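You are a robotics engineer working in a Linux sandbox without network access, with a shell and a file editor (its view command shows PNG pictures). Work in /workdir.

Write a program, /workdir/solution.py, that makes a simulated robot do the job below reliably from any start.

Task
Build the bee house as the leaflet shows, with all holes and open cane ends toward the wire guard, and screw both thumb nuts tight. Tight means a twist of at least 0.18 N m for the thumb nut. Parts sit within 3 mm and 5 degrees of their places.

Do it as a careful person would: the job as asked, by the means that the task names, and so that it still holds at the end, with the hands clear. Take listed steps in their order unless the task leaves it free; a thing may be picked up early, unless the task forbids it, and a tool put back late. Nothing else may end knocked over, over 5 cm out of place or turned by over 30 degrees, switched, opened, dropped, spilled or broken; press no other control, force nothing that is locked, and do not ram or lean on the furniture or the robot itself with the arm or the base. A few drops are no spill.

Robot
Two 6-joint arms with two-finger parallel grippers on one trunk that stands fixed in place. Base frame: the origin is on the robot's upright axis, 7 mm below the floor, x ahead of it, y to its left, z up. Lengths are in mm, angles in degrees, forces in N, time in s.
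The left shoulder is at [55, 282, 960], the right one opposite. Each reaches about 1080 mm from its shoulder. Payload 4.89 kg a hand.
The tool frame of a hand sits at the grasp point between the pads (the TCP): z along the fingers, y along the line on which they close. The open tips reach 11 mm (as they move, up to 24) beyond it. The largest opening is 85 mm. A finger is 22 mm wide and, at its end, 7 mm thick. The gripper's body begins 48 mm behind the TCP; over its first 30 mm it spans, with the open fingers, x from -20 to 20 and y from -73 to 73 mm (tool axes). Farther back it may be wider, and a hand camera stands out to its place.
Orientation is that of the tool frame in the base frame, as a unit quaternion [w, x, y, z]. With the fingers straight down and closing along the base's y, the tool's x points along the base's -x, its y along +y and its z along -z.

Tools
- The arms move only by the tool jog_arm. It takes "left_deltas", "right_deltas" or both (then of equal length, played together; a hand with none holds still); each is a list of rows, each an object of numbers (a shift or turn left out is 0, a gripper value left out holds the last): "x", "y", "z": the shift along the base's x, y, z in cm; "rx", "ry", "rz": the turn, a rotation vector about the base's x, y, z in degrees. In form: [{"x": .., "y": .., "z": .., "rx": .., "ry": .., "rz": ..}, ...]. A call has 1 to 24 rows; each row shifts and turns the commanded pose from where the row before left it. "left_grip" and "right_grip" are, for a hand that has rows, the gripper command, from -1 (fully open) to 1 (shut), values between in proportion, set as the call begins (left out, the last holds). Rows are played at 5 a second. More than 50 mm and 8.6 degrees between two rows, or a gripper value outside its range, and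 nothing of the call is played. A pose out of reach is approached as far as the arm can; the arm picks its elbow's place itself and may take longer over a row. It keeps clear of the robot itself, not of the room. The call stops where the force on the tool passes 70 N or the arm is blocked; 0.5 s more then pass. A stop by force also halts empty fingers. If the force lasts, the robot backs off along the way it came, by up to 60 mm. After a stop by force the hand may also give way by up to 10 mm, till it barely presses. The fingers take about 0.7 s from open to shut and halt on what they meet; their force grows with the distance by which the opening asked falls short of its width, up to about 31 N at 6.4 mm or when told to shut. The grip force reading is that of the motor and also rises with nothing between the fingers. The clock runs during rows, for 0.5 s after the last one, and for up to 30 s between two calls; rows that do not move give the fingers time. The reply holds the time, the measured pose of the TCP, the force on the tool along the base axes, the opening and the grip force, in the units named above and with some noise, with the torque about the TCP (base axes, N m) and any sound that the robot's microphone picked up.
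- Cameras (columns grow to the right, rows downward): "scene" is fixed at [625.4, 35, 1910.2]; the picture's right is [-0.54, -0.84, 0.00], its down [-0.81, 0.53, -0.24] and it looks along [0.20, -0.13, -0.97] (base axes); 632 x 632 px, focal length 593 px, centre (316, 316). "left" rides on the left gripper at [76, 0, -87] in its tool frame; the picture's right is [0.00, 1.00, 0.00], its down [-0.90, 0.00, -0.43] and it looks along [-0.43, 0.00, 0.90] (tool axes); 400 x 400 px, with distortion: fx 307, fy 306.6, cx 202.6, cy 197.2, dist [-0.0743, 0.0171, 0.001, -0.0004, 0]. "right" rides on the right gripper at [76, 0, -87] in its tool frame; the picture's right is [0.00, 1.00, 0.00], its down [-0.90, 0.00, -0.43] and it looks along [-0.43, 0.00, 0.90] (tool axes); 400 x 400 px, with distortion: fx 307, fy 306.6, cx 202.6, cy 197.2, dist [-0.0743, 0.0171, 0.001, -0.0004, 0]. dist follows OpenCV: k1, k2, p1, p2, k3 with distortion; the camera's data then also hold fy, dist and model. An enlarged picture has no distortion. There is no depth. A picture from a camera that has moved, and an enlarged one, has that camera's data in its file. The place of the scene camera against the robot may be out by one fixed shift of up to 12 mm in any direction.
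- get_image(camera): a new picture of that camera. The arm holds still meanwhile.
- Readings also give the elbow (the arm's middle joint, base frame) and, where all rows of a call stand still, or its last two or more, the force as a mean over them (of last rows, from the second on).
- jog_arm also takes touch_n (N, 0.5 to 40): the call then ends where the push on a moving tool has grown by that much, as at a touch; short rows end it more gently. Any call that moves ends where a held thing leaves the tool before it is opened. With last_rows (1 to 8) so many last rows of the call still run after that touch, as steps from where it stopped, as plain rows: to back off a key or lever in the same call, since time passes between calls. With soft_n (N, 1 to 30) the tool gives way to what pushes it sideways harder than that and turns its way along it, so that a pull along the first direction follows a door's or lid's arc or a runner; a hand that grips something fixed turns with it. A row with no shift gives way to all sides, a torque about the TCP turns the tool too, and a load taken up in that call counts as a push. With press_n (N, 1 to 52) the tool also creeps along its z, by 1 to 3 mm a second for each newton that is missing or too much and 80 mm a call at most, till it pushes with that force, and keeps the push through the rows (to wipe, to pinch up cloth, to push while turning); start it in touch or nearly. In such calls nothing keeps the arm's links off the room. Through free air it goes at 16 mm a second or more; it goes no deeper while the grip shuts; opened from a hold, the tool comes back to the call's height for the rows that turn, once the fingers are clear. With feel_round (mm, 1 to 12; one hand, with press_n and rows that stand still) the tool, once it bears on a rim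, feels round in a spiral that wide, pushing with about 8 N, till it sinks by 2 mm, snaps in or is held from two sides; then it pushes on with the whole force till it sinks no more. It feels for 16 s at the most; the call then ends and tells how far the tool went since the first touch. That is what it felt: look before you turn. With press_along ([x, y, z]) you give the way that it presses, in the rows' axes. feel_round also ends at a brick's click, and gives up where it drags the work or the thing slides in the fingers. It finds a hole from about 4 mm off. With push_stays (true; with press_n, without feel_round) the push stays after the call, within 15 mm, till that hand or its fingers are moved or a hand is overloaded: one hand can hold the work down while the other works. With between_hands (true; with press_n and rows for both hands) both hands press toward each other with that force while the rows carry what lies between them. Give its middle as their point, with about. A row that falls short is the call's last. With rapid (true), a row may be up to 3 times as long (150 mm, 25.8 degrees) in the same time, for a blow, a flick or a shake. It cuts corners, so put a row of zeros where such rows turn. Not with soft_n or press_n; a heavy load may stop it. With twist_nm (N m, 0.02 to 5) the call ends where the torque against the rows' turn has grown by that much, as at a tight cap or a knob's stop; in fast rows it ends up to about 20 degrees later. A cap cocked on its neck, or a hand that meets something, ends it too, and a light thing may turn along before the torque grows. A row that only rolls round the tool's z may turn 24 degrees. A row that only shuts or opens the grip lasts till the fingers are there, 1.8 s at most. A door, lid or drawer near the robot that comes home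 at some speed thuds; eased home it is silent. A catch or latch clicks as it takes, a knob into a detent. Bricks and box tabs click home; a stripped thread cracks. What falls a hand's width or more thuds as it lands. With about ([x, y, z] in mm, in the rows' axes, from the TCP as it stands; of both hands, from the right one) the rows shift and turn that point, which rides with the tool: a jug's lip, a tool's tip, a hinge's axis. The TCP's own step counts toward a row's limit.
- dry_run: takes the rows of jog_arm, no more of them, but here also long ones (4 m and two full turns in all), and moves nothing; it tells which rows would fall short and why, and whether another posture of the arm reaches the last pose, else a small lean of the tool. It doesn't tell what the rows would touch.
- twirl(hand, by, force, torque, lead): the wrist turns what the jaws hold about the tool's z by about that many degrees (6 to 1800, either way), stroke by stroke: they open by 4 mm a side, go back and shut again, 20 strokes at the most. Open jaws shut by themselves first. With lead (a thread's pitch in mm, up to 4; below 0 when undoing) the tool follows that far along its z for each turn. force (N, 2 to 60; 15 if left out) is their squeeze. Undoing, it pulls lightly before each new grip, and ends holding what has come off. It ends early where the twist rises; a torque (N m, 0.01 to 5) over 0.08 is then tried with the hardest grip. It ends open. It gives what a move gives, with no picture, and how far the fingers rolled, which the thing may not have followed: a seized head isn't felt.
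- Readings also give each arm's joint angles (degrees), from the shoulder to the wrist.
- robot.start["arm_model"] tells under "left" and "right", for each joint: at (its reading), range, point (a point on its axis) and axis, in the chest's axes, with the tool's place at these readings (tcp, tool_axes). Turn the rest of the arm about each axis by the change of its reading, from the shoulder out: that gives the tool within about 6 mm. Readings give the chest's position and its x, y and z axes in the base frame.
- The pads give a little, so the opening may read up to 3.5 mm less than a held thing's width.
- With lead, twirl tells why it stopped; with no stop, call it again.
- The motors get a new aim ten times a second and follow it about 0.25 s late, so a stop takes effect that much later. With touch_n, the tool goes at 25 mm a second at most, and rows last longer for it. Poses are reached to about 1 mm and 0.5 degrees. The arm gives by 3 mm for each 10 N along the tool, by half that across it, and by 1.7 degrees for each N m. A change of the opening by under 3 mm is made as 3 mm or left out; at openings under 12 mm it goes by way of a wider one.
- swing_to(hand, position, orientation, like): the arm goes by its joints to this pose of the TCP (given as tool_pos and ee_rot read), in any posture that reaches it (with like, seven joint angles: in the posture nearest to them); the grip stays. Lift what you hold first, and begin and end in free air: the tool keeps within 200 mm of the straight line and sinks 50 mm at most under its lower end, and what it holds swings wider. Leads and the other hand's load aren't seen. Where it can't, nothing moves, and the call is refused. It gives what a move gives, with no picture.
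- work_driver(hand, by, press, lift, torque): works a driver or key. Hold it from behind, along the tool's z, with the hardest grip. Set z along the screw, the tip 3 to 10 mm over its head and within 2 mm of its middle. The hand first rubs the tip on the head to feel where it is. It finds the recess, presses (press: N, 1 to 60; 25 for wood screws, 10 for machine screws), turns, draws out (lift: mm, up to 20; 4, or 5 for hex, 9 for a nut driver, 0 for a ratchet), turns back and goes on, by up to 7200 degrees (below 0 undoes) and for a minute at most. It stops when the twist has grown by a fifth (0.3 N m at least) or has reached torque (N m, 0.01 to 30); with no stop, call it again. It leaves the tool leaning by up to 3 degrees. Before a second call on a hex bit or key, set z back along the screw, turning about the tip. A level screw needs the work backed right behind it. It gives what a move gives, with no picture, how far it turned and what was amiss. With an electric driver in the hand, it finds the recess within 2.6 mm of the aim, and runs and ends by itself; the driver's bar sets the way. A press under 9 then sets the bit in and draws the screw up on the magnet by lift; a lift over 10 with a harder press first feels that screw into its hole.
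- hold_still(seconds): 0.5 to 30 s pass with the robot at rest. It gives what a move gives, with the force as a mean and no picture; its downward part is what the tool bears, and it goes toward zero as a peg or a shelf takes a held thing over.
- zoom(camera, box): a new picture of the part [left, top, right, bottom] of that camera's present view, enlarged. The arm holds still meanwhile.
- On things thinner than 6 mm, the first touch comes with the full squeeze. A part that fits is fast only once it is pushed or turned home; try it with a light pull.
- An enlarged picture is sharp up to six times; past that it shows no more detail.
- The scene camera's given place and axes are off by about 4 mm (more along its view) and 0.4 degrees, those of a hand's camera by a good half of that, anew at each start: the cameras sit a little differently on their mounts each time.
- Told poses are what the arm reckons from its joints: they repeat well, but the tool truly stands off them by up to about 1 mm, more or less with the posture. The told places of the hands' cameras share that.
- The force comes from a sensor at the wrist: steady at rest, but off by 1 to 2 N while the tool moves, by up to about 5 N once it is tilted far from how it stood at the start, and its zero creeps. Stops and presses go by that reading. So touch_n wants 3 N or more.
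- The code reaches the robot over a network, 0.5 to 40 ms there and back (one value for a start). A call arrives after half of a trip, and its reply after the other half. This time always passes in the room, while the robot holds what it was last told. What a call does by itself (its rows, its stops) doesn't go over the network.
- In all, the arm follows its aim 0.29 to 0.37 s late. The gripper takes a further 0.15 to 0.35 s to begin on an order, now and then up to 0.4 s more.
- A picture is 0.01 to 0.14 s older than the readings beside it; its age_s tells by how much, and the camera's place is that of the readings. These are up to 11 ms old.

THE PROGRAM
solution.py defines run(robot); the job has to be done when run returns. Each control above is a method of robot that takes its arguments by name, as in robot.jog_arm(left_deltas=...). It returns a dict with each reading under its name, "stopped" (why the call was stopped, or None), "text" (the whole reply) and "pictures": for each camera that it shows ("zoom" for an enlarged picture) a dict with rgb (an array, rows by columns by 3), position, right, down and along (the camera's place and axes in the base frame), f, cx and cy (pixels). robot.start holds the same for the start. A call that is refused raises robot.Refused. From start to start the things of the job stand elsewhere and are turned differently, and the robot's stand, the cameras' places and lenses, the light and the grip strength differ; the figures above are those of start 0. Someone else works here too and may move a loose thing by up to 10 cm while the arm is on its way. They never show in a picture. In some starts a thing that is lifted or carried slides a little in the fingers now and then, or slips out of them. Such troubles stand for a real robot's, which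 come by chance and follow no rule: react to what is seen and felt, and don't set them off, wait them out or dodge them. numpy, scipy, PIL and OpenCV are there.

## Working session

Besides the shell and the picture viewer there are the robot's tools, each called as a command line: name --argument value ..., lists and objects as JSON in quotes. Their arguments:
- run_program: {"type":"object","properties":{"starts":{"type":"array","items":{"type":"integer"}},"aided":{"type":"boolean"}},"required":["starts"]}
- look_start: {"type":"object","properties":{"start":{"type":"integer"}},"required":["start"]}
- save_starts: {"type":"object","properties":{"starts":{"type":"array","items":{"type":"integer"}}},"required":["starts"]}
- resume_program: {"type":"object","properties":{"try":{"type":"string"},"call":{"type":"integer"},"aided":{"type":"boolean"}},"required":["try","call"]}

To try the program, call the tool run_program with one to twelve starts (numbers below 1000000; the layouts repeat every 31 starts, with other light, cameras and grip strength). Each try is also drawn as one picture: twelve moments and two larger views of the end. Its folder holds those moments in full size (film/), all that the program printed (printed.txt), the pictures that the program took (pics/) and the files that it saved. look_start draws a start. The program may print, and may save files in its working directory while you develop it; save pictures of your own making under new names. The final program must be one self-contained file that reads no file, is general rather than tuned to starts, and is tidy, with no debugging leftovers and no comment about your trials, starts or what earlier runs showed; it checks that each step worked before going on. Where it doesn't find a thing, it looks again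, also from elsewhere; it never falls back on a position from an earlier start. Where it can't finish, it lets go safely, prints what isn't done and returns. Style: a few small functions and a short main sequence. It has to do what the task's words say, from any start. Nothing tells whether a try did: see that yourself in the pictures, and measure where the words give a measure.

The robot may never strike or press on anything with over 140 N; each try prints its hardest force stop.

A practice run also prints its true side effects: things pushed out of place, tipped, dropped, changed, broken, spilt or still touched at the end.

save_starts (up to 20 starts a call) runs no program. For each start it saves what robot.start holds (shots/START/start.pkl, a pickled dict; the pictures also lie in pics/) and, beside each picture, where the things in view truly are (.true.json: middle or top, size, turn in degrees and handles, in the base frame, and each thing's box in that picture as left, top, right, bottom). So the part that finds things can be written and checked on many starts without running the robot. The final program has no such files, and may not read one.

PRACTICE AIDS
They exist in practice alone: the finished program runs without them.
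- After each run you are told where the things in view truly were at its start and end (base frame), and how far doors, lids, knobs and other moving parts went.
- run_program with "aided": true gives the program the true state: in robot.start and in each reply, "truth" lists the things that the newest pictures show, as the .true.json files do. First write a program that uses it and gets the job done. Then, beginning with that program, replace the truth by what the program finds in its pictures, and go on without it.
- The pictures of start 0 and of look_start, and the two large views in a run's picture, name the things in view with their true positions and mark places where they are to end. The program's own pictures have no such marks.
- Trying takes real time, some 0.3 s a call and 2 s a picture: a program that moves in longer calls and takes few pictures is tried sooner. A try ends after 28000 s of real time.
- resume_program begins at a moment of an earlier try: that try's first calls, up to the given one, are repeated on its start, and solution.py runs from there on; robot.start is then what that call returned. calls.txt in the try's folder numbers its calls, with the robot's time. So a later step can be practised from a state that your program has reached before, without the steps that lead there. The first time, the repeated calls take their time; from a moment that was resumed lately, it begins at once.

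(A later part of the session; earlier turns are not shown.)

```bash
cd /workdir && cat src/40_arm.py src/50_bench.py
```

```text
# ---------------------------------------------------------------------------------------- arms

DOWN = turn(y=180)
ROW_UNITS = np.array([10, 10, 10, 1, 1, 1])
UPPER_ARM, FOREARM, WRIST_OFFSET, WRIST_LINK, HAND_LENGTH = 425.0, 392.0, 134.0, 100.0, 242.0
LINKS = [Shape(cylinders=[((0, 0, -65), (0, 0, length), radius)])
         for length, radius in ((UPPER_ARM + 60, 75), (FOREARM + 60, 68), (WRIST_OFFSET + 55, 66), (WRIST_LINK + 55, 66), (110, 48))]


def tip_of(width):
    """How far the finger tips reach beyond the TCP at an opening."""
    return np.sqrt(57.49 ** 2 - (width / 2 - 5.7) ** 2) - 33


@lru_cache(None)
def hand_shape(width):
    h, t = width / 2, tip_of(width)
    finger = [(11, [(h, t), (h + 6.6, t), (h + 6.6, t - 37.5), (h, t - 37.5)]),
              (7.5, [(h + 5, t - 6.3), (h + 11.1, t - 6.3), (h + 13.1, t - 11.3), (h + 13.1, t - 38), (h + 5, t - 38)]),
              (14, [(h + 1, t - 38), (h + 14, t - 38), (h + 32, t - 45), (h + 38, t - 60), (h / 2, t - 60)]),
              (18, [(h / 2, t - 60), (h + 38, t - 60), (64 + h / 5, -66), (64 + h / 5, -92), (5, -92)])]
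    solids = [prism([(s * y, z) for y, z in outline], 0, -x, x) for x, outline in finger for s in SIDES]
    solids += [prism([(-20, -48), (20, -48), (42, -80), (42, -100), (-42, -100), (-42, -80)], 0, -20, 20),
               prism([(63, -92), (84, -82), (100, -106), (78, -117)], 1, -15, 15),
               prism([(30, -118), (72, -98), (76, -106), (30, -128)], 1, -6, 6), box(-56, -30, -17, 17, -122, -83)]
    return Shape(solids, [((0, 0, -135), (0, 0, -97), 38.5)])


@lru_cache(None)
def pad_shape(width):
    """The pads as the hand's own camera sees them."""
    h, t = width / 2, tip_of(width)
    outline = [(-11, t - 37.5), (11, t - 37.5), (11, t - 4), (7, t), (-7, t), (-11, t - 4)]
    return Shape([prism(outline, 1, s * h, s * (h + 1.6)) for s in SIDES],
                 marks=[box(11, 11, s * (h + 1.6), s * (h + 6.7), t - 37.5, t - 4)[[1, 2, 6, 5]] for s in SIDES])


def body(shape, T):
    """A passing stand-in for a piece of the robot or for what it carries."""
    thing = Thing("robot", "robot", shape, [])
    thing.T = T
    return thing


def pointing(start, end, y=(0.31, 0.57, 0.76)):
    z = unit(end - start)
    x = unit(np.cross(y, z))
    return np.vstack([np.c_[x, np.cross(z, x), z, start], [0, 0, 0, 1]])


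def line(A, B, pace=45.0, long_way=False):
    """Eased poses from A to B.  What is level at both ends stays level."""
    q = Rotation.from_matrix((B @ inv(A))[:3, :3]).as_quat()
    yaw = wrapped(2 * bearing(q[[3, 2]]))
    tilt, way = turn_of(turn(z=-yaw) @ B @ inv(A)), B[:3, 3] - A[:3, 3]
    yaw -= long_way * np.copysign(360, yaw)
    count = int(max(norm(way) / pace, np.hypot(yaw, norm(tilt)) / min(8.2, pace / 3)))
    parts = np.cumsum([0.3, 0.7, *[1] * count, 0.6, 0.3, 0.1]) / (count + 2)
    return [moved(moved(A, np.r_[part * way, part * tilt]), np.r_[0, 0, 0, 0, 0, part * yaw]) for part in parts]


def is_level(T):
    """Whether the fingers close one above the other at a tool pose."""
    return abs(T[2, 1]) > 0.8


def short_of(T, distance):
    """A pose on the way to a hold: over it, or behind it if it is level."""
    return T @ shift(z=-distance) if is_level(T) else shift(z=distance) @ T


class Arm:
    """One arm: its readings, the pose it was last sent to (aim) and the thing it holds."""

    def __init__(self, robot, name):
        self.robot, self.name, self.held, self.grasp = robot, name, None, None
        self.shoulder = np.add(robot.start["chest position"], robot.start["arm_model"][name]["point"][0])
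        self.side = np.sign(self.shoulder[1])
        self.home = shift(*self.shoulder + [310, 30 * self.side, -90]) @ DOWN
        self.read(robot.start)
        self.aim = self.T
        self.camera = Camera(robot, name, self)

    def read(self, reply):
        self.T = shift(*reply[f"{self.name}_tool_pos"])
        self.T[:3, :3] = Rotation.from_quat(np.roll(reply[f"{self.name}_ee_rot"], -1)).as_matrix()
        self.force, self.torque = (np.array(reply[f"{self.name}_ft_{what}"]) for what in ("force", "torque"))
        self.width = float(np.clip(reply[f"{self.name}_grip_width"], 0, 86))
        if self.held:
            self.held.T = self.T @ inv(self.grasp)

    @property
    def at_home(self):
        return norm(self.T[:3, 3] - self.home[:3, 3]) < 10

    def wrist_of(self, T):
        """For tool poses: the wrist's three joints from the forearm on, and the elbow's axis."""
        last = T[..., :3, 3] - HAND_LENGTH * T[..., :3, 2]
        x, y, _ = np.moveaxis(last - self.shoulder, -1, 0)
        heading = np.arctan2(y, x) + self.side * np.arcsin(WRIST_OFFSET / np.maximum(np.hypot(x, y), WRIST_OFFSET))
        axis = np.stack([-np.sin(heading), np.cos(heading), 0 * heading], -1)
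        middle = last - WRIST_LINK * unit(np.cross(T[..., :3, 2], axis))
        return middle + self.side * WRIST_OFFSET * axis, middle, last, axis

    def spin_of(self, T):
        _, middle, last, _ = self.wrist_of(T)
        return bearing([((middle - last) * T[..., :3, k]).sum(-1) for k in (0, 1)])

    def elbow_of(self, wrist, axis):
        way, span = unit(wrist - self.shoulder), norm(wrist - self.shoulder, axis=-1, keepdims=True)
        foot = np.minimum(UPPER_ARM, (UPPER_ARM ** 2 - FOREARM ** 2 + span ** 2) / (2 * span))
        return self.shoulder + foot * way + np.sqrt(UPPER_ARM ** 2 - foot ** 2) * np.cross(way, axis)

    def spare_reach(self, T):
        """How much farther the arm could stretch at tool poses; below 0 where it can't take them."""
        def pitch(link):
            return bearing([np.cross(link, axis)[..., 2], link[..., 2]])

        first, middle, last, axis = self.wrist_of(T)
        span, bend = first - self.shoulder, pitch(last - middle) - pitch(first - self.elbow_of(first, axis))
        easy = (abs(self.spin_of(T)) < 171) & (abs((axis * T[..., :3, 2]).sum(-1)) < 0.9)
        easy &= (bend < 177) & (np.cross(span, axis)[..., 2] > 150)
        return np.where(easy, UPPER_ARM + FOREARM - 7 - norm(span, axis=-1), -999.0)

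    def drawn_in(self, T):
        """The pose, shifted level toward the shoulder as far as the arm's length demands."""
        span = self.wrist_of(T)[0] - self.shoulder
        excess = norm(span[:2]) - np.sqrt(max(0, (UPPER_ARM + FOREARM - 7.5) ** 2 - span[2] ** 2))
        return shift(*-max(0, excess) * unit(span[:2])) @ T

    def bodies(self, T=None, width=None):
        """The hand and the links at a tool pose."""
        T, width = self.T if T is None else T, self.width if width is None else width
        first, middle, last, axis = self.wrist_of(T)
        elbow = self.elbow_of(first, axis)
        ends = [(self.shoulder + middle - first, elbow + middle - first), (elbow, first), (first, middle), (middle, last),
                (last, T[:3, 3])]
        return [body(hand_shape(round(width)), T)] + [body(link, pointing(*end)) for link, end in zip(LINKS, ends)]

    def row(self, T):
        """The row that moves the aim on to a pose."""
        row = (step_between(self.aim, T) / ROW_UNITS).round(2)
        self.aim = moved(self.aim, row * ROW_UNITS)
        return dict(zip(("x", "y", "z", "rx", "ry", "rz"), row.tolist()))

    def jog(self, poses, width=None, **options):
        """Go through the poses, five a second.  Returns why the arm stopped short, or None."""
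        if width is not None:
            options[f"{self.name}_grip"] = float(np.clip(1 - 2 * width / 85, -1, 1))
        for start in range(0, len(poses), 24):
            options[f"{self.name}_deltas"] = [self.row(T) for T in poses[start:start + 24]]
            reply = self.robot.jog_arm(**options)
            self.read(reply)
            if reply["stopped"]:
                self.aim = self.T
                if "left the tool" in reply["stopped"]:
                    self.held = None
                    raise Trouble(f"something slipped out of the {self.name} hand")
                return reply["stopped"]
        return None

    def move(self, poses, width=None):
        """Go through the poses in free air."""
        stop = self.jog(poses + poses[-1:], width)
        if stop or norm(self.T[:3, 3] - self.aim[:3, 3]) > 6:
            self.aim = self.T
            raise Trouble(f"the {self.name} arm stopped short ({stop})")

    def grip(self, width):
        self.jog([self.aim], width)

    def rise(self, height):
        """Go straight up, slowly at first."""
        first, top = (self.drawn_in(shift(z=z) @ self.aim) for z in (min(height, 25), height))
        self.move(line(self.aim, first, 8)[:-2] + line(first, top, 16)[1:])

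    def let_go(self, opening, height):
        self.held = None
        self.grip(max(opening, self.width + 4))
        if is_level(self.aim):
            self.move(line(self.aim, short_of(self.aim, height), 10))
        self.rise(height)

    def rub(self, poses):
        """Go through the poses pressing lightly down, as far as that works, and lift off."""
        with suppress(Trouble):  # a loss of touch is reported as a slip
            self.jog([self.aim] * 2 + poses, press_n=6, press_along=[0, 0, -1])
        with suppress(Trouble):
            self.jog(line(self.aim, shift(z=15) @ self.aim, 6))
        self.aim = self.T

    def settle(self, T):
        """Come to a pose as closely as the joints' play allows, by dropping onto it anew."""
        self.move(line(self.aim, T, 20))
        points = placed(inv(self.grasp), self.held.shape.corners * [0.8, 0.8, 0]) if self.held else np.zeros((1, 3))
        for k in range(6):
            if norm((placed(self.T, points) - placed(T, points))[:, :2], axis=1).max() < 0.6 + 0.05 * k:
                break
            self.move([shift(z=4) @ self.aim, moved(self.aim, 0.5 * step_between(self.T, T))])
        note('settled', k, step_between(self.T, T))

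    def lower(self, depth, force=5.0, way=-UP):
        """Go down, or another way, by feel.  Returns how much of the depth was left at the touch."""
        goal = self.T[:3, 3] @ way + depth
        heights = np.r_[np.arange(depth, 9, -5.0)[1:], np.arange(min(8, depth - 1), 0, -2.0), 0]
        self.jog([shift(*(depth - height) * way) @ self.aim for height in heights], touch_n=force)
        note('lowered', depth, 'left', round(goal - self.T[:3, 3] @ way, 1), self.force, self.torque)
        return goal - self.T[:3, 3] @ way


# ------------------------------------------------------------------------------------ the bench

def gap_between(a, b, far):
    """Roughly the distance between two things, up to far."""
    for one, other in ((a, b), (b, a)):
        T, low, high = inv(other.T) @ one.T, other.shape.low - far, other.shape.high + far
        corners = placed(T, one.shape.corners)
        if (corners.min(0) > high).any() or (corners.max(0) < low).any():
            break
        points = placed(T, one.shape.wire)
        far = other.shape.distance(points[((points > low) & (points < high)).all(1)]).min(initial=far)
        if far <= 0:
            break
    return far


def clearance(bodies, obstacles, far):
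    middles, radii = np.reshape([o.middle for o in obstacles], (-1, 3)), np.array([o.shape.radius for o in obstacles])
    for one in bodies:
        for near in np.flatnonzero(norm(middles - one.middle, axis=1) < radii + one.shape.radius + far):
            far = gap_between(one, obstacles[near], far) if far > 0 else far
    return far


class Bench:
    """The robot and all that is known of the things on its table."""

    def __init__(self, robot):
        self.robot, self.scene = robot, Camera(robot, "scene")
        self.arms = [Arm(robot, "left"), Arm(robot, "right")]
        self.floor, self.rack, self.stand, self.leaflet = make_floor(), make_rack(), make_stand(), make_leaflet()
        self.parts = make_parts()
        self.things = [self.leaflet, self.floor, self.rack, self.stand, *self.parts]
        self.table = 740.0  # a usual height, till it has been measured
        self.edge = shift(-999)  # on the table's front edge, with x pointing inward; out of reach till it has been seen
        self.area = None

    def mark_area(self):
        """The table surely reaches as far as the things on it stand."""
        feet = corners_of(self.things)[:, :2]
        self.area = Shape([prism(feet[ConvexHull(feet).vertices], 2, -9, 9)])

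    def of_kind(self, *kinds):
        return [thing for kind in kinds for thing in self.things if thing.kind == kind]

    def lot(self, thing):
        """The thing and all that rests in it."""
        return [thing] + [part for part in self.parts if part.holder is thing]

    @property
    def house(self):
        return self.lot(self.floor)

    def obstacles(self, *leaving_out):
        leaving_out += tuple(arm.held for arm in self.arms)
        return [thing for thing in self.things if thing not in leaving_out]

    def supports(self, thing):
        """Whether the thing would rest on something, neither floating nor sunk into the table."""
        height = corners_of([thing])[:, 2].min() - self.table
        return height > -3 and clearance([thing], self.obstacles(*self.lot(thing)), min(height, 3)) < 3

    def off_table(self, thing):
        """How far a thing is over the table or in front of it."""
        corners = corners_of([thing])
        return max(corners[:, 2].min() - self.table, ((self.edge[:3, 3] - corners) @ self.edge[:3, 0]).min())

    def room(self, arm, T, width, obstacles, load=None, far=20.0):
        """How far the arm at a pose, with a load (thing, grasp), keeps off obstacles and table."""
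        bodies = arm.bodies(T, width)
        far = min(far, *map(self.off_table, bodies))
        return clearance(bodies + ([body(load[0].shape, T @ inv(load[1]))] if load else []), obstacles, far)

    def route(self, arm, A, B, width, obstacles, load=None):
        """The lowest clear way up, across and down from one tool pose to another, or None."""
        def clear(poses, margin):
            return all(self.room(arm, T, width, obstacles, load, margin) >= margin for T in poses)

        margins = [self.room(arm, T, width, obstacles, load, 16) for T in (A, B)]
        margins = min(margins[0], 0.7 * margins[0]) - 0.5, max(0, 0.7 * margins[1] - 0.5)
        for lift, long_way in sorted(product(range(0, 330, 30), (False, True)), key=lambda way: way[0] + 400 * way[1]):
            above = [shift(z=max(A[2, 3], B[2, 3]) + lift - T[2, 3]) @ T for T in (A, B)]
            tops = [arm.drawn_in(T) for T in above]
            legs = [(A, above[0], False), (*tops, long_way), (above[1], B, False)]
            up, across, down = ([arm.drawn_in(T) for T in line(P, Q, 20, way)] for P, Q, way in legs)
            if ((arm.spare_reach(np.array(across)) > -5).all() and clear(tops + across, 16)
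                    and clear(up, margins[0]) and clear(down, margins[1])):
                return [arm.drawn_in(T) for P, Q, way in legs if not np.allclose(P, Q) for T in line(P, Q, 42, way)] + [B]
        return None

    def in_the_way(self, arm):
        others = [other for other in self.arms if other is not arm]
        return [thing for thing in self.things if thing is not arm.held] + [b for other in others for b in other.bodies()]

    def travel(self, arm, T, width=None):
        """Take the arm to a pose, and its fingers to an opening, around everything else."""
        load = arm.held and (arm.held, arm.grasp)
        way = self.route(arm, arm.aim, T, max(arm.width, width or 0), self.in_the_way(arm), load)
        if way is None:
            raise Trouble(f"there is no clear way for the {arm.name} arm")
        arm.move(way, width)

    def park(self, sparing=None):
        """Draw the idle arms back from the table."""
        for arm in self.arms:
            if arm is not sparing and not arm.held and not arm.at_home:
                self.travel(arm, arm.home)

    def look(self, camera, points=None, margin=15.0):
        robot = [b for arm in self.arms for b in arm.bodies()]
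        return View(camera.picture(points, margin), camera, self.things + robot)

    def view_from_hand(self, things, arms, liking, margin):
        """Look at things from the free viewpoint whose line of sight is liked best."""
        corners, choices = corners_of(things), []
        middle = (corners.min(0) + corners.max(0)) / 2
        distance = max(200, 1.7 * norm(corners - middle, axis=1).max() + 50)
        for arm, yaw, lean, farther in product(arms, range(0, 360, 15), (-25, 0, 20, 40), (0, 60, 130)):
            camera = turn(z=yaw) @ DOWN @ turn(y=-lean) @ arm.camera.fixing
            sight = camera[:3, :3] @ unit(np.array([0, -0.1, 1]))
            camera[:3, 3] = middle - (distance + farther) * sight
            T = camera @ inv(arm.camera.fixing)
            effort = norm(turn_of(T @ inv(arm.T))) / 400 + norm(middle - arm.shoulder) / 300 + farther / 200 + (lean > 20)
            if arm.spare_reach(T) > 0 and abs(arm.spin_of(T)) < 150:
                hidden = np.any([hidden_by(t, corners, camera[:3, 3], -3) for t in self.obstacles(*things)], axis=0)
                choices.append((effort + 3 * hidden.mean() - liking(sight), arm, T))
        for _, arm, T in sorted(choices, key=lambda choice: choice[0]):
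            busy = [b for other in self.arms if other.held for b in [other.held, *other.bodies()]]
            if self.room(arm, T, 85, self.obstacles() + busy, far=40) >= 40:
                self.park(arm)
                self.travel(arm, T, 85)
                return self.look(arm.camera, corners, margin)
        raise Trouble(f"no hand can get a view of the {things[0].name}")
```

```bash
cd /workdir && sed -n 10,50p src/30_vision.py && cat src/55_survey.py
```

```text
def told_pose(picture):
    T = shift(*picture["position"])
    T[:3, :3] = Rotation.from_matrix(np.c_[picture["right"], picture["down"], picture["along"]]).as_matrix()
    return T


class Camera:
    """A camera, fixed or on an arm.  T is how it truly sits against its told place."""

    def __init__(self, robot, name, arm=None):
        self.robot, self.name, self.arm, self.T = robot, name, arm, np.eye(4)
        self.lens, self.cast = robot.start["pictures"][name], None
        self.fixing = inv(self.carrier()) @ told_pose(self.lens)

    def carrier(self):
        return self.arm.T if self.arm else np.eye(4)

    def balanced(self, image):
        """The image as a multiple of the grey that the table showed in the first one."""
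        if self.cast is None:
            colours = image[::4, ::4].reshape(-1, 3)
            greys = colours[(colours.min(1) > 0.72 * colours.max(1)) & (colours.max(1) < 235)]
            self.cast = np.median(greys[greys[:, 2] >= np.percentile(greys[:, 2], 65)], axis=0)
        return image / self.cast

    def picture(self, points=None, margin=0.0):
        """An enlarged picture of the points with a margin, or of the whole view."""
        size = len(self.lens["rgb"])
        low, high = np.zeros(2), np.full(2, size)
        if points is not None:
            q = placed(inv(self.carrier() @ self.fixing @ self.T), points)
            depth = np.maximum(q[:, 2:], 10)
            rays = np.clip([(q[:, :2] + s * margin) / depth for s in SIDES], -1, 1).reshape(-1, 2)
            rays *= 1 + self.lens.get("dist", [0])[0] * (rays ** 2).sum(1, keepdims=True)
            pixels = np.clip(rays * self.lens["f"] + [self.lens["cx"], self.lens["cy"]], 0, size)
            low, high = pixels.min(0), pixels.max(0)
        half = max(size / 12, *(high - low) / 2)
        middle = np.clip((low + high) / 2, half, size - half)
        return self.robot.zoom(camera=self.name, box=np.r_[middle - half, middle + half].tolist())["pictures"]["zoom"]




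# -------------------------------------------------------------------------------------- survey

def overviews(bench, place=None):
    """More and more pictures of the table: round a place, of all of it, then from the hands."""
    for points in [None] if place is None else [np.array([place, [*place[:2], bench.table]]), None]:
        bench.park()
        yield bench.look(bench.scene, points, 190)
    posts = grid((540, 740), range(-600, 601, 240), [bench.table + 350])
    for post in posts if place is None else posts[np.argsort(norm(posts + [130, 0, 0] - place, axis=1))]:
        arm = min(bench.arms, key=lambda arm: norm(post - arm.shoulder))
        bench.park(arm)
        bench.travel(arm, arm.drawn_in(shift(*post) @ DOWN), 85)
        yield bench.look(arm.camera)


def either_way(bench, views, things, spread):
    """Search for the things as they stand and as their double; keep the better and return its merit."""
    def rated(merit):
        return merit * (spread is not ANYHOW or bench.supports(first)), first.T

    first, found = things[0], []
    for T in first.T @ first.doubles:
        put(things, T)
        found.append(rated(search_freely(views, things) if spread is ANYHOW else search_near(views, things, spread)))
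    found += [rated(refined(views, things, T @ double, spread)[0]) for _, T in found for double in first.doubles[1:]]
    note('either', np.array([m for m, _ in found]))
    return keep_best(things, found)


def inspect(bench, thing, arms, spread=ON_TABLE, least=FOUND):
    """Measure a roughly known thing from near by.  Returns the views, or none if it isn't there."""
    lot, depth = bench.lot(thing), thing.T[:3, 1]
    slant, margin = 0.6 if thing.kind == "block" else 0.4, 50 if spread is ANYHOW else 35
    weight = 8 * (1 - abs(depth[2])) * (thing.kind in ("tray", "block", "cane", "panel") or thing is bench.stand)
    try:
        views = [bench.view_from_hand(lot, arms, lambda sight: -3 * sight[2] - weight * abs(abs(sight @ depth) - slant), margin)]
        if spread is ANYHOW:
            first = unit(thing.middle - views[0].T[:3, 3])
            views.append(bench.view_from_hand(lot, [views[0].camera.arm], lambda sight: -12 * abs(sight @ first - 0.75), margin))
    except Trouble:
        return []
    for view in views:
        view.ignore([other for other in bench.obstacles(*lot) if spread is ANYHOW])
    merit = either_way(bench, views, lot, spread)
    note('inspect', thing.name, views[0].camera.name, round(merit, 2), step_between(shift(z=bench.table), thing.T), bench.supports(thing))
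    return views if merit > least else []


def sightings(bench, thing, view, yaw):
    """The poses in which the view may show the thing, the likeliest first."""
    lot, loose = bench.lot(thing), thing in bench.parts
    view.ignore(bench.obstacles(*lot))
    found = [(search_table(view, lot, turn(z=yaw) @ rest, bench.table, stacked) - 0.05 * stacked, thing.T)
             for stacked in {False, loose} for rest in thing.rests]
    note('FIND', thing.name, view.camera.name, *[f"{m:.2f} {step_between(shift(z=bench.table), T).round().astype(int)}" for m, T in found])
    return [T for merit, T in sorted(found, key=lambda guess: -guess[0])[:3] if merit > FOUND / 2]


def find(bench, thing):
    """Find a thing that is not where it should be, however it lies."""
    lot, last = bench.lot(thing), thing.T
    spread = ANYHOW if thing in bench.parts else ON_TABLE
    for count, view in enumerate(overviews(bench, thing.middle if thing.middle[2] > bench.table else None)):
        for T in sightings(bench, thing, view, bearing(last[:3, 0])):
            put(lot, T)
            if inspect(bench, thing, bench.arms, spread, max(FOUND, SURE - 0.06 * count)):
                return
        put(lot, NOWHERE)
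    put(lot, last)
    raise Trouble(f"the {thing.name} can't be found")


def locate(bench, thing):
    """Measure a thing anew, wherever it is."""
    before, least = thing.T, SURE if thing in bench.parts else FOUND
    if not (bench.supports(thing) and inspect(bench, thing, bench.arms, least=least)):
        put(bench.lot(thing), before)
        find(bench, thing)


def find_table_edge(bench, y):
    """Find the table's front edge where it passes y.  Returns a pose on it, with x pointing inward."""
    def colours(inward):
        pixels = view.pixels(points + inward * lines[:, None, :3, 0])[0].astype("f4")
        return np.log(10 + cv2.remap(view.image, pixels, None, cv2.INTER_LINEAR, borderMode=cv2.BORDER_REPLICATE))

    strip = body(Shape([box(-110, 60, -110, 110, 0, 1)]), shift(bench.area.low[0], y, bench.table))
    view = bench.view_from_hand([strip], bench.arms, lambda sight: -9 * norm(sight - [0.35, 0, -0.94]), 40)
    lines = np.array([strip.T @ shift(x) @ turn(z=yaw) for x in range(-140, 100) for yaw in np.arange(-15, 15, 0.5)])
    points = lines[:, None, :3, 3] + np.arange(-120, 121, 8)[:, None] * lines[:, None, :3, 1]
    inside = colours(2)
    contrast = np.minimum(*(norm(colours(far) - inside, axis=2) for far in (-2, -25))) - norm(colours(15) - inside, axis=2)
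    merits = np.clip(contrast, 0, 0.6).mean(1)
    note('edge', merits.max(), step_between(np.eye(4), lines[merits.argmax()]), bench.area.low[0])
    if merits.max() < 0.12:
        raise Trouble("the table's edge can't be found")
    return shift(z=-bench.table) @ lines[merits.argmax()]


def fill_holders(bench):
    """Assume canes in the rack and panels in the stand, to search for each lot as a whole."""
    for cane, nest in zip(bench.of_kind("cane"), (-3, -1, 1, 3, -4, -2, 0, 2, 4)):
        cane.holder, cane.T = bench.rack, shift(RACK_PITCH * nest, 0, 6 + cane.shape.high[2])
    for panel, side in zip(bench.of_kind("panel"), SIDES):
        panel.holder, panel.T = bench.stand, shift(0, 22 * side, 6)


def sort_canes(bench, views):
    """Find in which nest of the rack each cane lies, and which way round.  Returns those not there."""
    nests, canes = set(range(-4, 5)), bench.of_kind("cane")
    for cane in canes:
        cane.T = NOWHERE
    for cane in canes:
        poses = [bench.rack.T @ shift(RACK_PITCH * nest, 0, 6 + cane.shape.high[2]) @ turn(z=yaw) for nest in nests for yaw in (0, 180)]
        merit = best_guess(views, [cane], guesses(views, [cane], poses, grid(range(-3, 4), range(-4, 5, 2)), 1.5), ON_TABLE / 4, FINE)
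        note(cane.name, round(merit, 2), step_between(np.eye(4), inv(bench.rack.T) @ cane.T))
        if merit > FOUND:
            nests.discard(round((inv(bench.rack.T) @ cane.T)[0, 3] / RACK_PITCH))
        else:
            cane.holder, cane.T = None, NOWHERE
    return [cane for cane in canes if not cane.holder]


def calibrate_on_pads(arm):
    """Find where the hand's camera sits from how it sees its own finger pads."""
    pairs, shifts = [], grid(*[range(-10, 11)] * 3)
    for width in (20, 50, 85):
        arm.grip(width)
        pads = body(pad_shape(arm.width), arm.T)
        pairs.append((View(arm.camera.picture(corners_of([pads]), 9), arm.camera, []), pads))
    score = sum(edge_score(view, placed_edges(pads.T, Sight(view, pads).edges), shifts, 1.5) for view, pads in pairs)
    arm.camera.T = arm.camera.T @ shift(*-shifts[score.argmax()] @ pairs[0][0].T[:3, :3])
    fit(pairs, [([arm.camera], None, np.repeat([1, 0.1], 3))], (0.7, 0.5, 0.4))
    return pairs


def calibrate_hand(bench, arm):
    """Find how the hand's camera is mounted.  Returns the table's height as this hand sees it."""
    for thing in sorted(bench.of_kind("tray", "roof", "floor"), key=lambda thing: norm(thing.middle - arm.shoulder)):
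        bench.view_from_hand([thing], [arm], lambda sight: 0, 60)
        pairs = calibrate_on_pads(arm)
        if views := inspect(bench, thing, [arm], AT_ANY_HEIGHT):
            views += [bench.view_from_hand([thing], [arm], lambda sight: 3 * min(0.5, side * sight[1]), 12) for side in SIDES]
            freedoms = [([arm.camera], None, np.repeat([1, 0.3], 3)), ([thing], shift(*thing.middle), AT_ANY_HEIGHT)]
            fit(pairs + [(view, thing) for view in views], freedoms, CLOSE)
            note('mount', arm.name, step_between(np.eye(4), arm.camera.T), [round(merit_of([view], [thing]), 2) for view in views], thing.T[2, 3])
            if all(Sight(view, thing).hits().mean() > 0.65 for view in views):
                return thing.T[2, 3]
    raise Trouble(f"the {arm.name} hand's camera could not be calibrated")


def calibrate_scene(bench):
    """Find how the scene camera is mounted from the things that the hands have measured."""
    view, things, true = next(overviews(bench)), bench.of_kind("floor", "roof", "tray", "block"), bench.floor.T
    search_near([view], things, np.repeat([10, 0.5], 3))
    bench.scene.T = inv(view.told) @ true @ inv(bench.floor.T) @ view.T
    put(things, true)
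    fit(product([view], things), [([bench.scene], None, np.repeat([10, 0.5], 3))], COARSE)
    search_near([view], [bench.leaflet])
    note('scene', step_between(np.eye(4), bench.scene.T), merit_of([view], things))


def spot_all(bench, things):
    """Find roughly where the things stand, from as many overviews as that takes."""
    missing = list(things)
    for view in overviews(bench):
        for thing in list(missing):
            merit = search_table(view, bench.lot(thing), thing.rests[0], bench.table)
            note('coarse', view.camera.name, thing.name, round(merit, 2))
            if merit > FOUND:
                view.ignore(bench.lot(thing))
                missing.remove(thing)
            else:
                put(bench.lot(thing), NOWHERE)
        if not missing:
            return
    raise Trouble(f"the {missing[0].name} can't be found")


def survey(bench):
    """Draw the arms back, find everything from above and measure it from the hands."""
    for arm in bench.arms:
        over_home = shift(z=max(0, arm.T[2, 3] - arm.home[2, 3])) @ arm.home
        arm.move(line(arm.aim, over_home) + line(over_home, arm.home))
    fill_holders(bench)
    things = [*bench.of_kind("roof", "floor"), bench.rack, *bench.of_kind("tray"), bench.stand, *bench.of_kind("block", "nut")]
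    spot_all(bench, [bench.leaflet, *things])
    bench.table = np.mean([calibrate_hand(bench, arm) for arm in bench.arms])
    for thing in (bench.leaflet, *things):
        put(bench.lot(thing), shift(z=bench.table - thing.T[2, 3]) @ thing.T)
    seen = {thing: inspect(bench, thing, bench.arms) for thing in sorted(things, key=lambda thing: thing.T[1, 3])}
    lost = [thing for thing in things if not seen[thing]]
    for thing in lost:
        put(bench.lot(thing), NOWHERE)
    for thing in lost:
        find(bench, thing)
    calibrate_scene(bench)
    for cane in sort_canes(bench, seen[bench.rack] or inspect(bench, bench.rack, bench.arms)):
        find(bench, cane)
    bench.mark_area()
```

```bash
cd /workdir && cat src/60_plan.py
```

```text
# ------------------------------------------------------------------------------------ planning

PICK_RISE, HOVER = 45.0, 14.0  # how far a part is lifted from its rest, and held over the house
PANEL_DROP, OVERHANG, NUT_STROKE, RELAY_COST = 15.0, 31.0, 72.0, 10.0


class Grasp:
    """A tool pose G in a part's frame, the part's width there and how awkward the hold is."""

    def __init__(self, G, width, cost=0.0):
        self.G, self.width, self.opening, self.cost = G, width, max(13, width + 4), cost


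def grasp_at(tips, facing, lean, width, cost):
    """The grasp with the fingers' lowest corners beside tips, leaning about the line they close on."""
    corner = 11 * np.sin(np.radians(lean))
    G = shift(*tips) @ turn(z=facing) @ DOWN @ shift(corner, 0, -abs(corner)) @ turn(y=lean) @ shift(z=-tip_of(width))
    return Grasp(G, width, cost + (lean / 25) ** 2)


def pinches(part):
    """Where the finger tips may go: (place, bearing of the pads' faces, width, cost)."""
    top = part.shape.high[2]
    if part.kind == "tray":
        return [((s * ROD_X, y, max(10, top - 22)), 90, 22, abs(y) / 30) for s in SIDES for y in range(-36, 37, 12)]
    if part.kind == "block":
        return [((0, y, 11), 90, 52, abs(y) / 25) for y in range(-30, 31, 10)]
    if part.kind == "cane":
        return [((0, y, -0.75 * top), 90, 2 * top, abs(y) / 25) for y in range(-27, 28, 9)]
    if part.kind == "panel":
        return [((x, 0, top - 18), 0, 9, abs(x) / 20) for x in range(-50, 51, 25)]
    if part.kind == "roof":
        return [((x, 0, 29.5), 0, 30, (x / 22) ** 2) for x in range(-45, 46, 15)]
    if part.kind == "nut":
        return [((0, 0, 3.5), facing, 27.7, 0) for facing in range(0, 180, 15)]
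    return [((x, s * 69.2, FLOOR_TOP - 6), 0, 11.6, abs(x) / 80) for s in SIDES for x in range(-70, 71, 35)]


def tipping_grasps(part, rest, other):
    """Slanting grasps in which a quarter turn of the hand takes a small part from one rest to the other."""
    half, downs = (part.shape.high - part.shape.low) / 2, -rest[2, :3] - other[2, :3]
    closing = np.cross(rest[2, :3], other[2, :3])
    tips, width = part.shape.middle + downs * np.minimum(30 - half, half - 9), 2 * half @ abs(closing)
    return [Grasp(pointing(tips, tips + downs, side * closing) @ turn(y=lean) @ shift(z=-tip_of(width)), width, 4)
            for side in SIDES for lean in (-10, 0, 10) if 1 < width < 70]


@lru_cache(None)
def grasps_of(part):
    grasps = [grasp_at(tips, facing + flip, lean, width, cost)
              for (tips, facing, width, cost), flip, lean in product(pinches(part), (0, 180), range(-48, 49, 12))]
    itself = body(part.shape, np.eye(4))
    return [g for g in grasps if part.kind == "floor" or gap_between(body(hand_shape(round(g.opening)), g.G), itself, 1) >= 1]


def entry_height(part):
    """How far above its seat a part is clear of what it has to go over or between."""
    if part.kind in ("tray", "roof", "nut"):
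        return ROD_TOP - part.seat[2, 3]
    return {"block": 36, "cane": 24, "panel": 112}[part.kind]


@lru_cache(None)
def seat_grasps(bench, part):
    """The grasps that leave the fingers room in the house, each with its cost there."""
    house = [body(other.shape, other.seat) for other in bench.parts[:bench.parts.index(part)]]
    rods, seat, costs = body(bench.floor.shape, np.eye(4)), shift(z=PANEL_DROP * (part.kind == "panel")) @ part.seat, {}
    for grasp in grasps_of(part):
        hand = body(hand_shape(round(grasp.opening)), seat @ grasp.G)
        to_rods = gap_between(rods, hand, 8)
        if to_rods > 3 and clearance([hand], house, 0.2) >= 0.2:
            costs[grasp] = (8 - to_rods) / 3
    return costs


def cheapest(costs):
    """The indices of the finite costs, from the lowest up."""
    return np.argsort(costs)[:np.isfinite(costs).sum()]


def strain(arm, poses, rise):
    """The cost of taking tool poses and rising from them; infinite where the arm can't."""
    spare = np.minimum(arm.spare_reach(poses), arm.spare_reach(shift(z=rise) @ poses))
    return np.where(spare > 0, 12 / (6 + abs(spare)) + (arm.spin_of(poses) / 160) ** 2, np.inf)


def seat_strain(arm, part, grasp, floors):
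    """The cost of seating a part with a grasp, for poses of the floor."""
    return strain(arm, floors @ (part.seat @ grasp.G), entry_height(part) + HOVER)


def turning_strain(arm, nut, grasp, floors):
    """The cost of screwing a nut down with a grasp, for poses of the floor."""
    return np.max([seat_strain(arm, nut, Grasp(turn(z=s * NUT_STROKE / 2) @ grasp.G, 0), floors) for s in (-1, 0, 1)], axis=0)


def holds(bench, thing, grasps):
    """The ways to take hold of a thing where it rests, as {(arm, grasp): (cost, tool pose)}."""
    obstacles, found = bench.obstacles(thing), {}
    poses = thing.T @ np.array(thing.twins) @ np.array([grasp.G for grasp in grasps])[:, None]
    for arm in bench.arms:
        for grasp, options, costs in zip(grasps, poses, strain(arm, poses, PICK_RISE)):
            for k in cheapest(costs):
                T = options[k]
                rooms = (bench.room(arm, short_of(T, gap), grasp.opening, obstacles, far=1.2) for gap in (0, 22, PICK_RISE))
                if ((room := next(rooms)) > 0.2 and min(rooms) > 0.2
                        and (not is_level(T) or bench.route(arm, arm.home, short_of(T, 2 * PICK_RISE), 85, obstacles))):
                    found[arm, grasp] = costs[k] + grasp.cost + 3 * (1.2 - room), T
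                    break
    return found


def direct_way(bench, part):
    """The best way to take the part or its like straight to its seat: (like, arm, grasp, tool pose)."""
    ways, in_house = [], seat_grasps(bench, part)
    for like in bench.parts[bench.parts.index(part):]:
        if like is part or like.name == part.name and like.holder is part.holder is bench.rack:
            ways += [(cost + in_house[grasp] + seat_strain(arm, part, grasp, bench.floor.T), like, arm, grasp, T)
                     for (arm, grasp), (cost, T) in holds(bench, like, in_house).items()]
    for cost, like, arm, grasp, T in sorted(ways, key=lambda way: way[0]):
        seated = bench.floor.T @ part.seat @ grasp.G
        ends = shift(z=PICK_RISE) @ T, shift(z=entry_height(part) + HOVER) @ seated
        if (cost < np.inf and bench.room(arm, seated, grasp.opening, bench.obstacles(like, *bench.house), far=8) >= 8
                and clearance(arm.bodies(seated)[1:], bench.house, 1) >= 1
                and bench.route(arm, *ends, grasp.width, bench.obstacles(like), (part, grasp.G))):
            note('direct', part.name, arm.name, round(cost, 1), step_between(DOWN, grasp.G))
            return like, arm, grasp, T
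    return None


def free_spots(bench, thing, poses, margin):
    """Those poses at which the thing is on the table and clear of everything else."""
    obstacles = bench.obstacles(*bench.lot(thing))
    return np.array([bench.area.distance(placed(T, thing.shape.corners) * [1, 1, 0]).max() < 0.1
                     and clearance([body(thing.shape, T)], obstacles, margin) >= margin for T in poses], bool)


def relay_way(bench, part, rest, legs):
    """Where the part can be put down at rest by a hold of the first leg, and taken by one of the second.

    A leg is {(arm, grasp): (cost, tool pose)}.  Returns (arm, grasp, spot), or None."""
    places, obstacles = grid(np.arange(500, 1100, 30), np.arange(-720, 721, 30), [bench.table]), bench.obstacles(part)
    spots = np.array([shift(*place) @ turn(z=47 * k + yaw) @ rest for k, place in enumerate(places) for yaw in (0, 90, 180, 270)])
    spots = spots[free_spots(bench, part, spots, 12)]
    costs = [np.reshape([cost + strain(arm, spots @ grasp.G, PICK_RISE) for (arm, grasp), (cost, *_) in leg.items()],
                        (len(leg), len(spots))) for leg in legs]
    totals = sum(leg.min(0, initial=np.inf) for leg in costs)
    for k in cheapest(totals):
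        chosen = [list(leg)[leg_costs[:, k].argmin()] for leg, leg_costs in zip(legs, costs)]
        if all(bench.room(arm, shift(z=14) @ spots[k] @ grasp.G, grasp.opening, obstacles, far=10) >= 10 for arm, grasp in chosen):
            arm, grasp = chosen[0]
            ends = shift(z=PICK_RISE) @ [legs[0][arm, grasp][1], spots[k] @ grasp.G]
            if bench.route(arm, *ends, grasp.width, obstacles, (part, grasp.G)):
                note('relay', part.name, [arm.name for arm, _ in chosen], round(totals[k], 1), step_between(np.eye(4), spots[k]))
                return arm, grasp, spots[k]
    return None


def rest_of(part):
    """The rest that is nearest to how the part lies now."""
    return min(part.rests, key=lambda rest: norm((part.T @ part.twins - rest)[:, 2, :3], axis=1).min())


def relays(bench, part):
    """The relays that bring a part nearer to being seated, the most useful first: (rest, first holds, next holds)."""
    upright, lying = part.rests[0], rest_of(part)
    seating = {(arm, grasp): [grasp.cost + cost + seat_strain(arm, part, grasp, bench.floor.T)]
               for arm in bench.arms for grasp, cost in seat_grasps(bench, part).items()}
    yield upright, holds(bench, part, grasps_of(part) + tipping_grasps(part, lying, upright)), seating
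    for rest in part.rests[1:]:
        if (first := tipping_grasps(part, lying, rest)) and (second := tipping_grasps(part, rest, upright)):
            yield rest, holds(bench, part, first), {hold: [0] for hold in product(bench.arms, second)}


def building_costs(bench, floors):
    """For poses of the floor, what it costs to bring all the parts there."""
    total = 0
    for part in bench.parts:
        pickups, effort = holds(bench, part, seat_grasps(bench, part)), turning_strain if part.kind == "nut" else seat_strain
        total += np.min([cost + pickups.get((arm, grasp), [RELAY_COST + grasp.cost])[0] + effort(arm, part, grasp, floors)
                         for arm in bench.arms for grasp, cost in seat_grasps(bench, part).items()], axis=0)
    return total


def sliding_way(bench, thing, steps, costs, ways):
    """The cheapest of the steps by which one of the holds can slide the thing: (index, arm, grasp)."""
    others = bench.obstacles(*bench.lot(thing))
    least = min(5, clearance([thing], others, 7) - 2)
    for k in cheapest(costs):
        path = [moved(thing.T, part * steps[k]) for part in np.linspace(1, 0.1, 10)]
        if not steps[k].any():
            return k, None, None
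        if all(clearance([body(thing.shape, T)], others, 5) >= least for T in path):
            ends = {hold: path @ (inv(thing.T) @ T) for hold, (_, T) in ways.items()}
            totals = {hold: ways[hold][0] + strain(hold[0], end, PICK_RISE).max() for hold, end in ends.items()}
            for arm, grasp in sorted(totals, key=totals.get):
                poses = ends[arm, grasp]
                if (totals[arm, grasp] < np.inf and abs(np.diff(arm.spin_of(poses))).max() < 90
                        and all(bench.room(arm, T, grasp.opening, others, far=2) >= 2 for T in poses)):
                    return k, arm, grasp
    raise Trouble(f"there is no way to bring the {thing.name} within reach")


def floor_way(bench):
    """Where the floor is best built on: (its step, its pose with the front chosen, arm, grasp, tool pose)."""
    floor, ways = bench.floor, holds(bench, bench.floor, grasps_of(bench.floor))
    steps = np.array(list(product(range(-88, 12, 11), range(-88, 89, 22), [0], [0], [0], np.arange(-84, 85, 12).repeat(2))), float)
    poses = np.array([moved(floor.T, step) @ turn(z=180 * k) for k, step in enumerate(steps)])
    usable = free_spots(bench, floor, poses, 5) | ~steps.any(1)
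    steps, poses = steps[usable], poses[usable]
    size = np.maximum(norm(steps[:, :2], axis=1) / 45, abs(steps[:, 5]) / 25)
    costs = building_costs(bench, poses) + 3 * size + 12 * (size > 0) + 40 * (size > 1)
    k, arm, grasp = sliding_way(bench, floor, steps, costs, ways)
    note('floor', steps[k], costs[k])
    return steps[k], poses[k], arm, grasp, arm and ways[arm, grasp][1]


def hook_way(bench, roof):
    """How open fingers behind its ridge can pull the roof within reach: (its step, arm, grasp, tool pose)."""
    arm = min(bench.arms, key=lambda arm: norm(roof.middle - arm.shoulder))
    far = np.sign((roof.middle - arm.shoulder) @ roof.T[:3, 1])
    hooks = [grasp_at((0, 34 * far, 29), facing, lean, 60, 0) for facing in (90, 270) for lean in range(-42, 43, 6)]
    ways = {(arm, hook): (hook.cost + strain(arm, roof.T @ hook.G, PICK_RISE), roof.T @ hook.G) for hook in hooks
            if bench.room(arm, roof.T @ hook.G, hook.opening, bench.obstacles(), far=0.5) >= 0.5}
    pulls = np.arange(10, 200, 5.0)
    steps = np.outer(pulls, np.r_[-far * roof.T[:3, 1], 0, 0, 0])
    poses = np.array([moved(roof.T, step) for step in steps])
    costs = np.min([grasp.cost + strain(arm, poses @ grasp.G, PICK_RISE) for grasp in grasps_of(roof)], axis=0) + pulls / 50
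    k, arm, hook = sliding_way(bench, roof, steps, np.where(free_spots(bench, roof, poses, 5), costs, np.inf), ways)
    note('hook', pulls[k], costs[k], step_between(DOWN, hook.G))
    return steps[k], arm, hook, ways[arm, hook][1]


def press_grasps(part):
    """Holds in which the finger tips bear on top of a part, however it lies."""
    column = part.middle + np.outer(range(-20, 50), UP)
    top = max(column[part.shape.distance(placed(inv(part.T), column)) < 1], key=lambda point: point[2], default=part.middle)
    width = 70 if part.kind in ("panel", "tray") else 0
    grasps = [grasp_at(top, facing, lean, width, 0) for facing in range(0, 360, 30) for lean in range(-48, 49, 16)]
    return [Grasp(inv(part.T) @ g.G, width - 4, g.cost) for g in grasps
            if gap_between(body(hand_shape(width), shift(z=4) @ g.G), part, 1) >= 1]


def overhangs(bench, panel):
    """The steps that leave the top of a flat panel over the table's edge where a hand can take it, and their costs."""
    steps, costs, others = [], [], bench.obstacles(panel)
    hands = [(arm, grasp) for arm in bench.arms for grasp in grasps_of(panel) if grasp.cost < 2.5]
    for y in range(-500, 501, 25):
        T = bench.edge @ shift(PANEL_TOP - OVERHANG, y, bench.table) @ turn(z=-90) @ panel.rests[1]
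        easy = sum(strain(arm, T @ grasp.G, PICK_RISE) < np.inf and bench.room(arm, T @ grasp.G, 40, others, far=8) >= 8
                   for arm, grasp in hands)
        if easy and clearance([body(panel.shape, T)], others, 15) >= 15:
            found = [step_between(panel.T, T @ twin) * [1, 1, 0, 0, 0, 1] for twin in panel.twins if (panel.T @ twin)[2, 1] > 0]
            steps, costs = steps + found, costs + [20 / easy] * len(found)
    return np.reshape(steps, (-1, 6)), np.array(costs)


def dragging_way(bench, part):
    """How fingers that bear on a part can drag it to a better place: (its step, arm, grasp, tool pose)."""
    def size(steps):
        return norm(steps * [1, 1, 0, 0, 0, 2], axis=-1) / 100

    yaws = range(-150, 151, 30) if part.kind == "panel" else [0]
    steps = np.array(list(product(range(-300, 151, 30), range(-360, 361, 30), [0], [0], [0], yaws)), float)
    steps = steps[free_spots(bench, part, [moved(part.T, step) for step in steps], 15) & (size(steps) > 0.4)]
    if part.kind == "panel":
        goals, costs = overhangs(bench, part)
        left = steps[:, None] - goals
        left[..., 5] = wrapped(left[..., 5])
        steps, costs = np.r_[goals, steps], np.r_[costs, (5 + costs + 3 * size(left)).min(1, initial=np.inf)]
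    else:
        costs = np.min([abs(norm((part.middle - arm.shoulder + steps[:, :3])[:, :2], axis=1) - 720) for arm in bench.arms], axis=0) / 30
    ways = holds(bench, part, press_grasps(part))
    k, arm, grasp = sliding_way(bench, part, steps, costs + size(steps), ways)
    note('drag', part.name, arm.name, steps[k], costs[k])
    return steps[k], arm, grasp, ways[arm, grasp][1]


def turning_way(bench, nut):
    """The best hold for screwing a nut down: (arm, grasp)."""
    costs = {(arm, grasp): grasp.cost + turning_strain(arm, nut, grasp, bench.floor.T)
             for arm in bench.arms for grasp in seat_grasps(bench, nut)}
    for arm, grasp in sorted(costs, key=costs.get):
        poses = np.array([bench.floor.T @ nut.seat @ turn(z=s * NUT_STROKE) @ grasp.G for s in np.linspace(-0.5, 0.5, 7)])
        if (arm.spare_reach(poses) > 0).all() and all(bench.room(arm, T, 40, bench.obstacles(nut), far=1) >= 1 for T in poses):
            note('turning', arm.name, costs[arm, grasp], step_between(DOWN, grasp.G))
            return arm, grasp
    raise Trouble("the thumb nut is out of reach")
```

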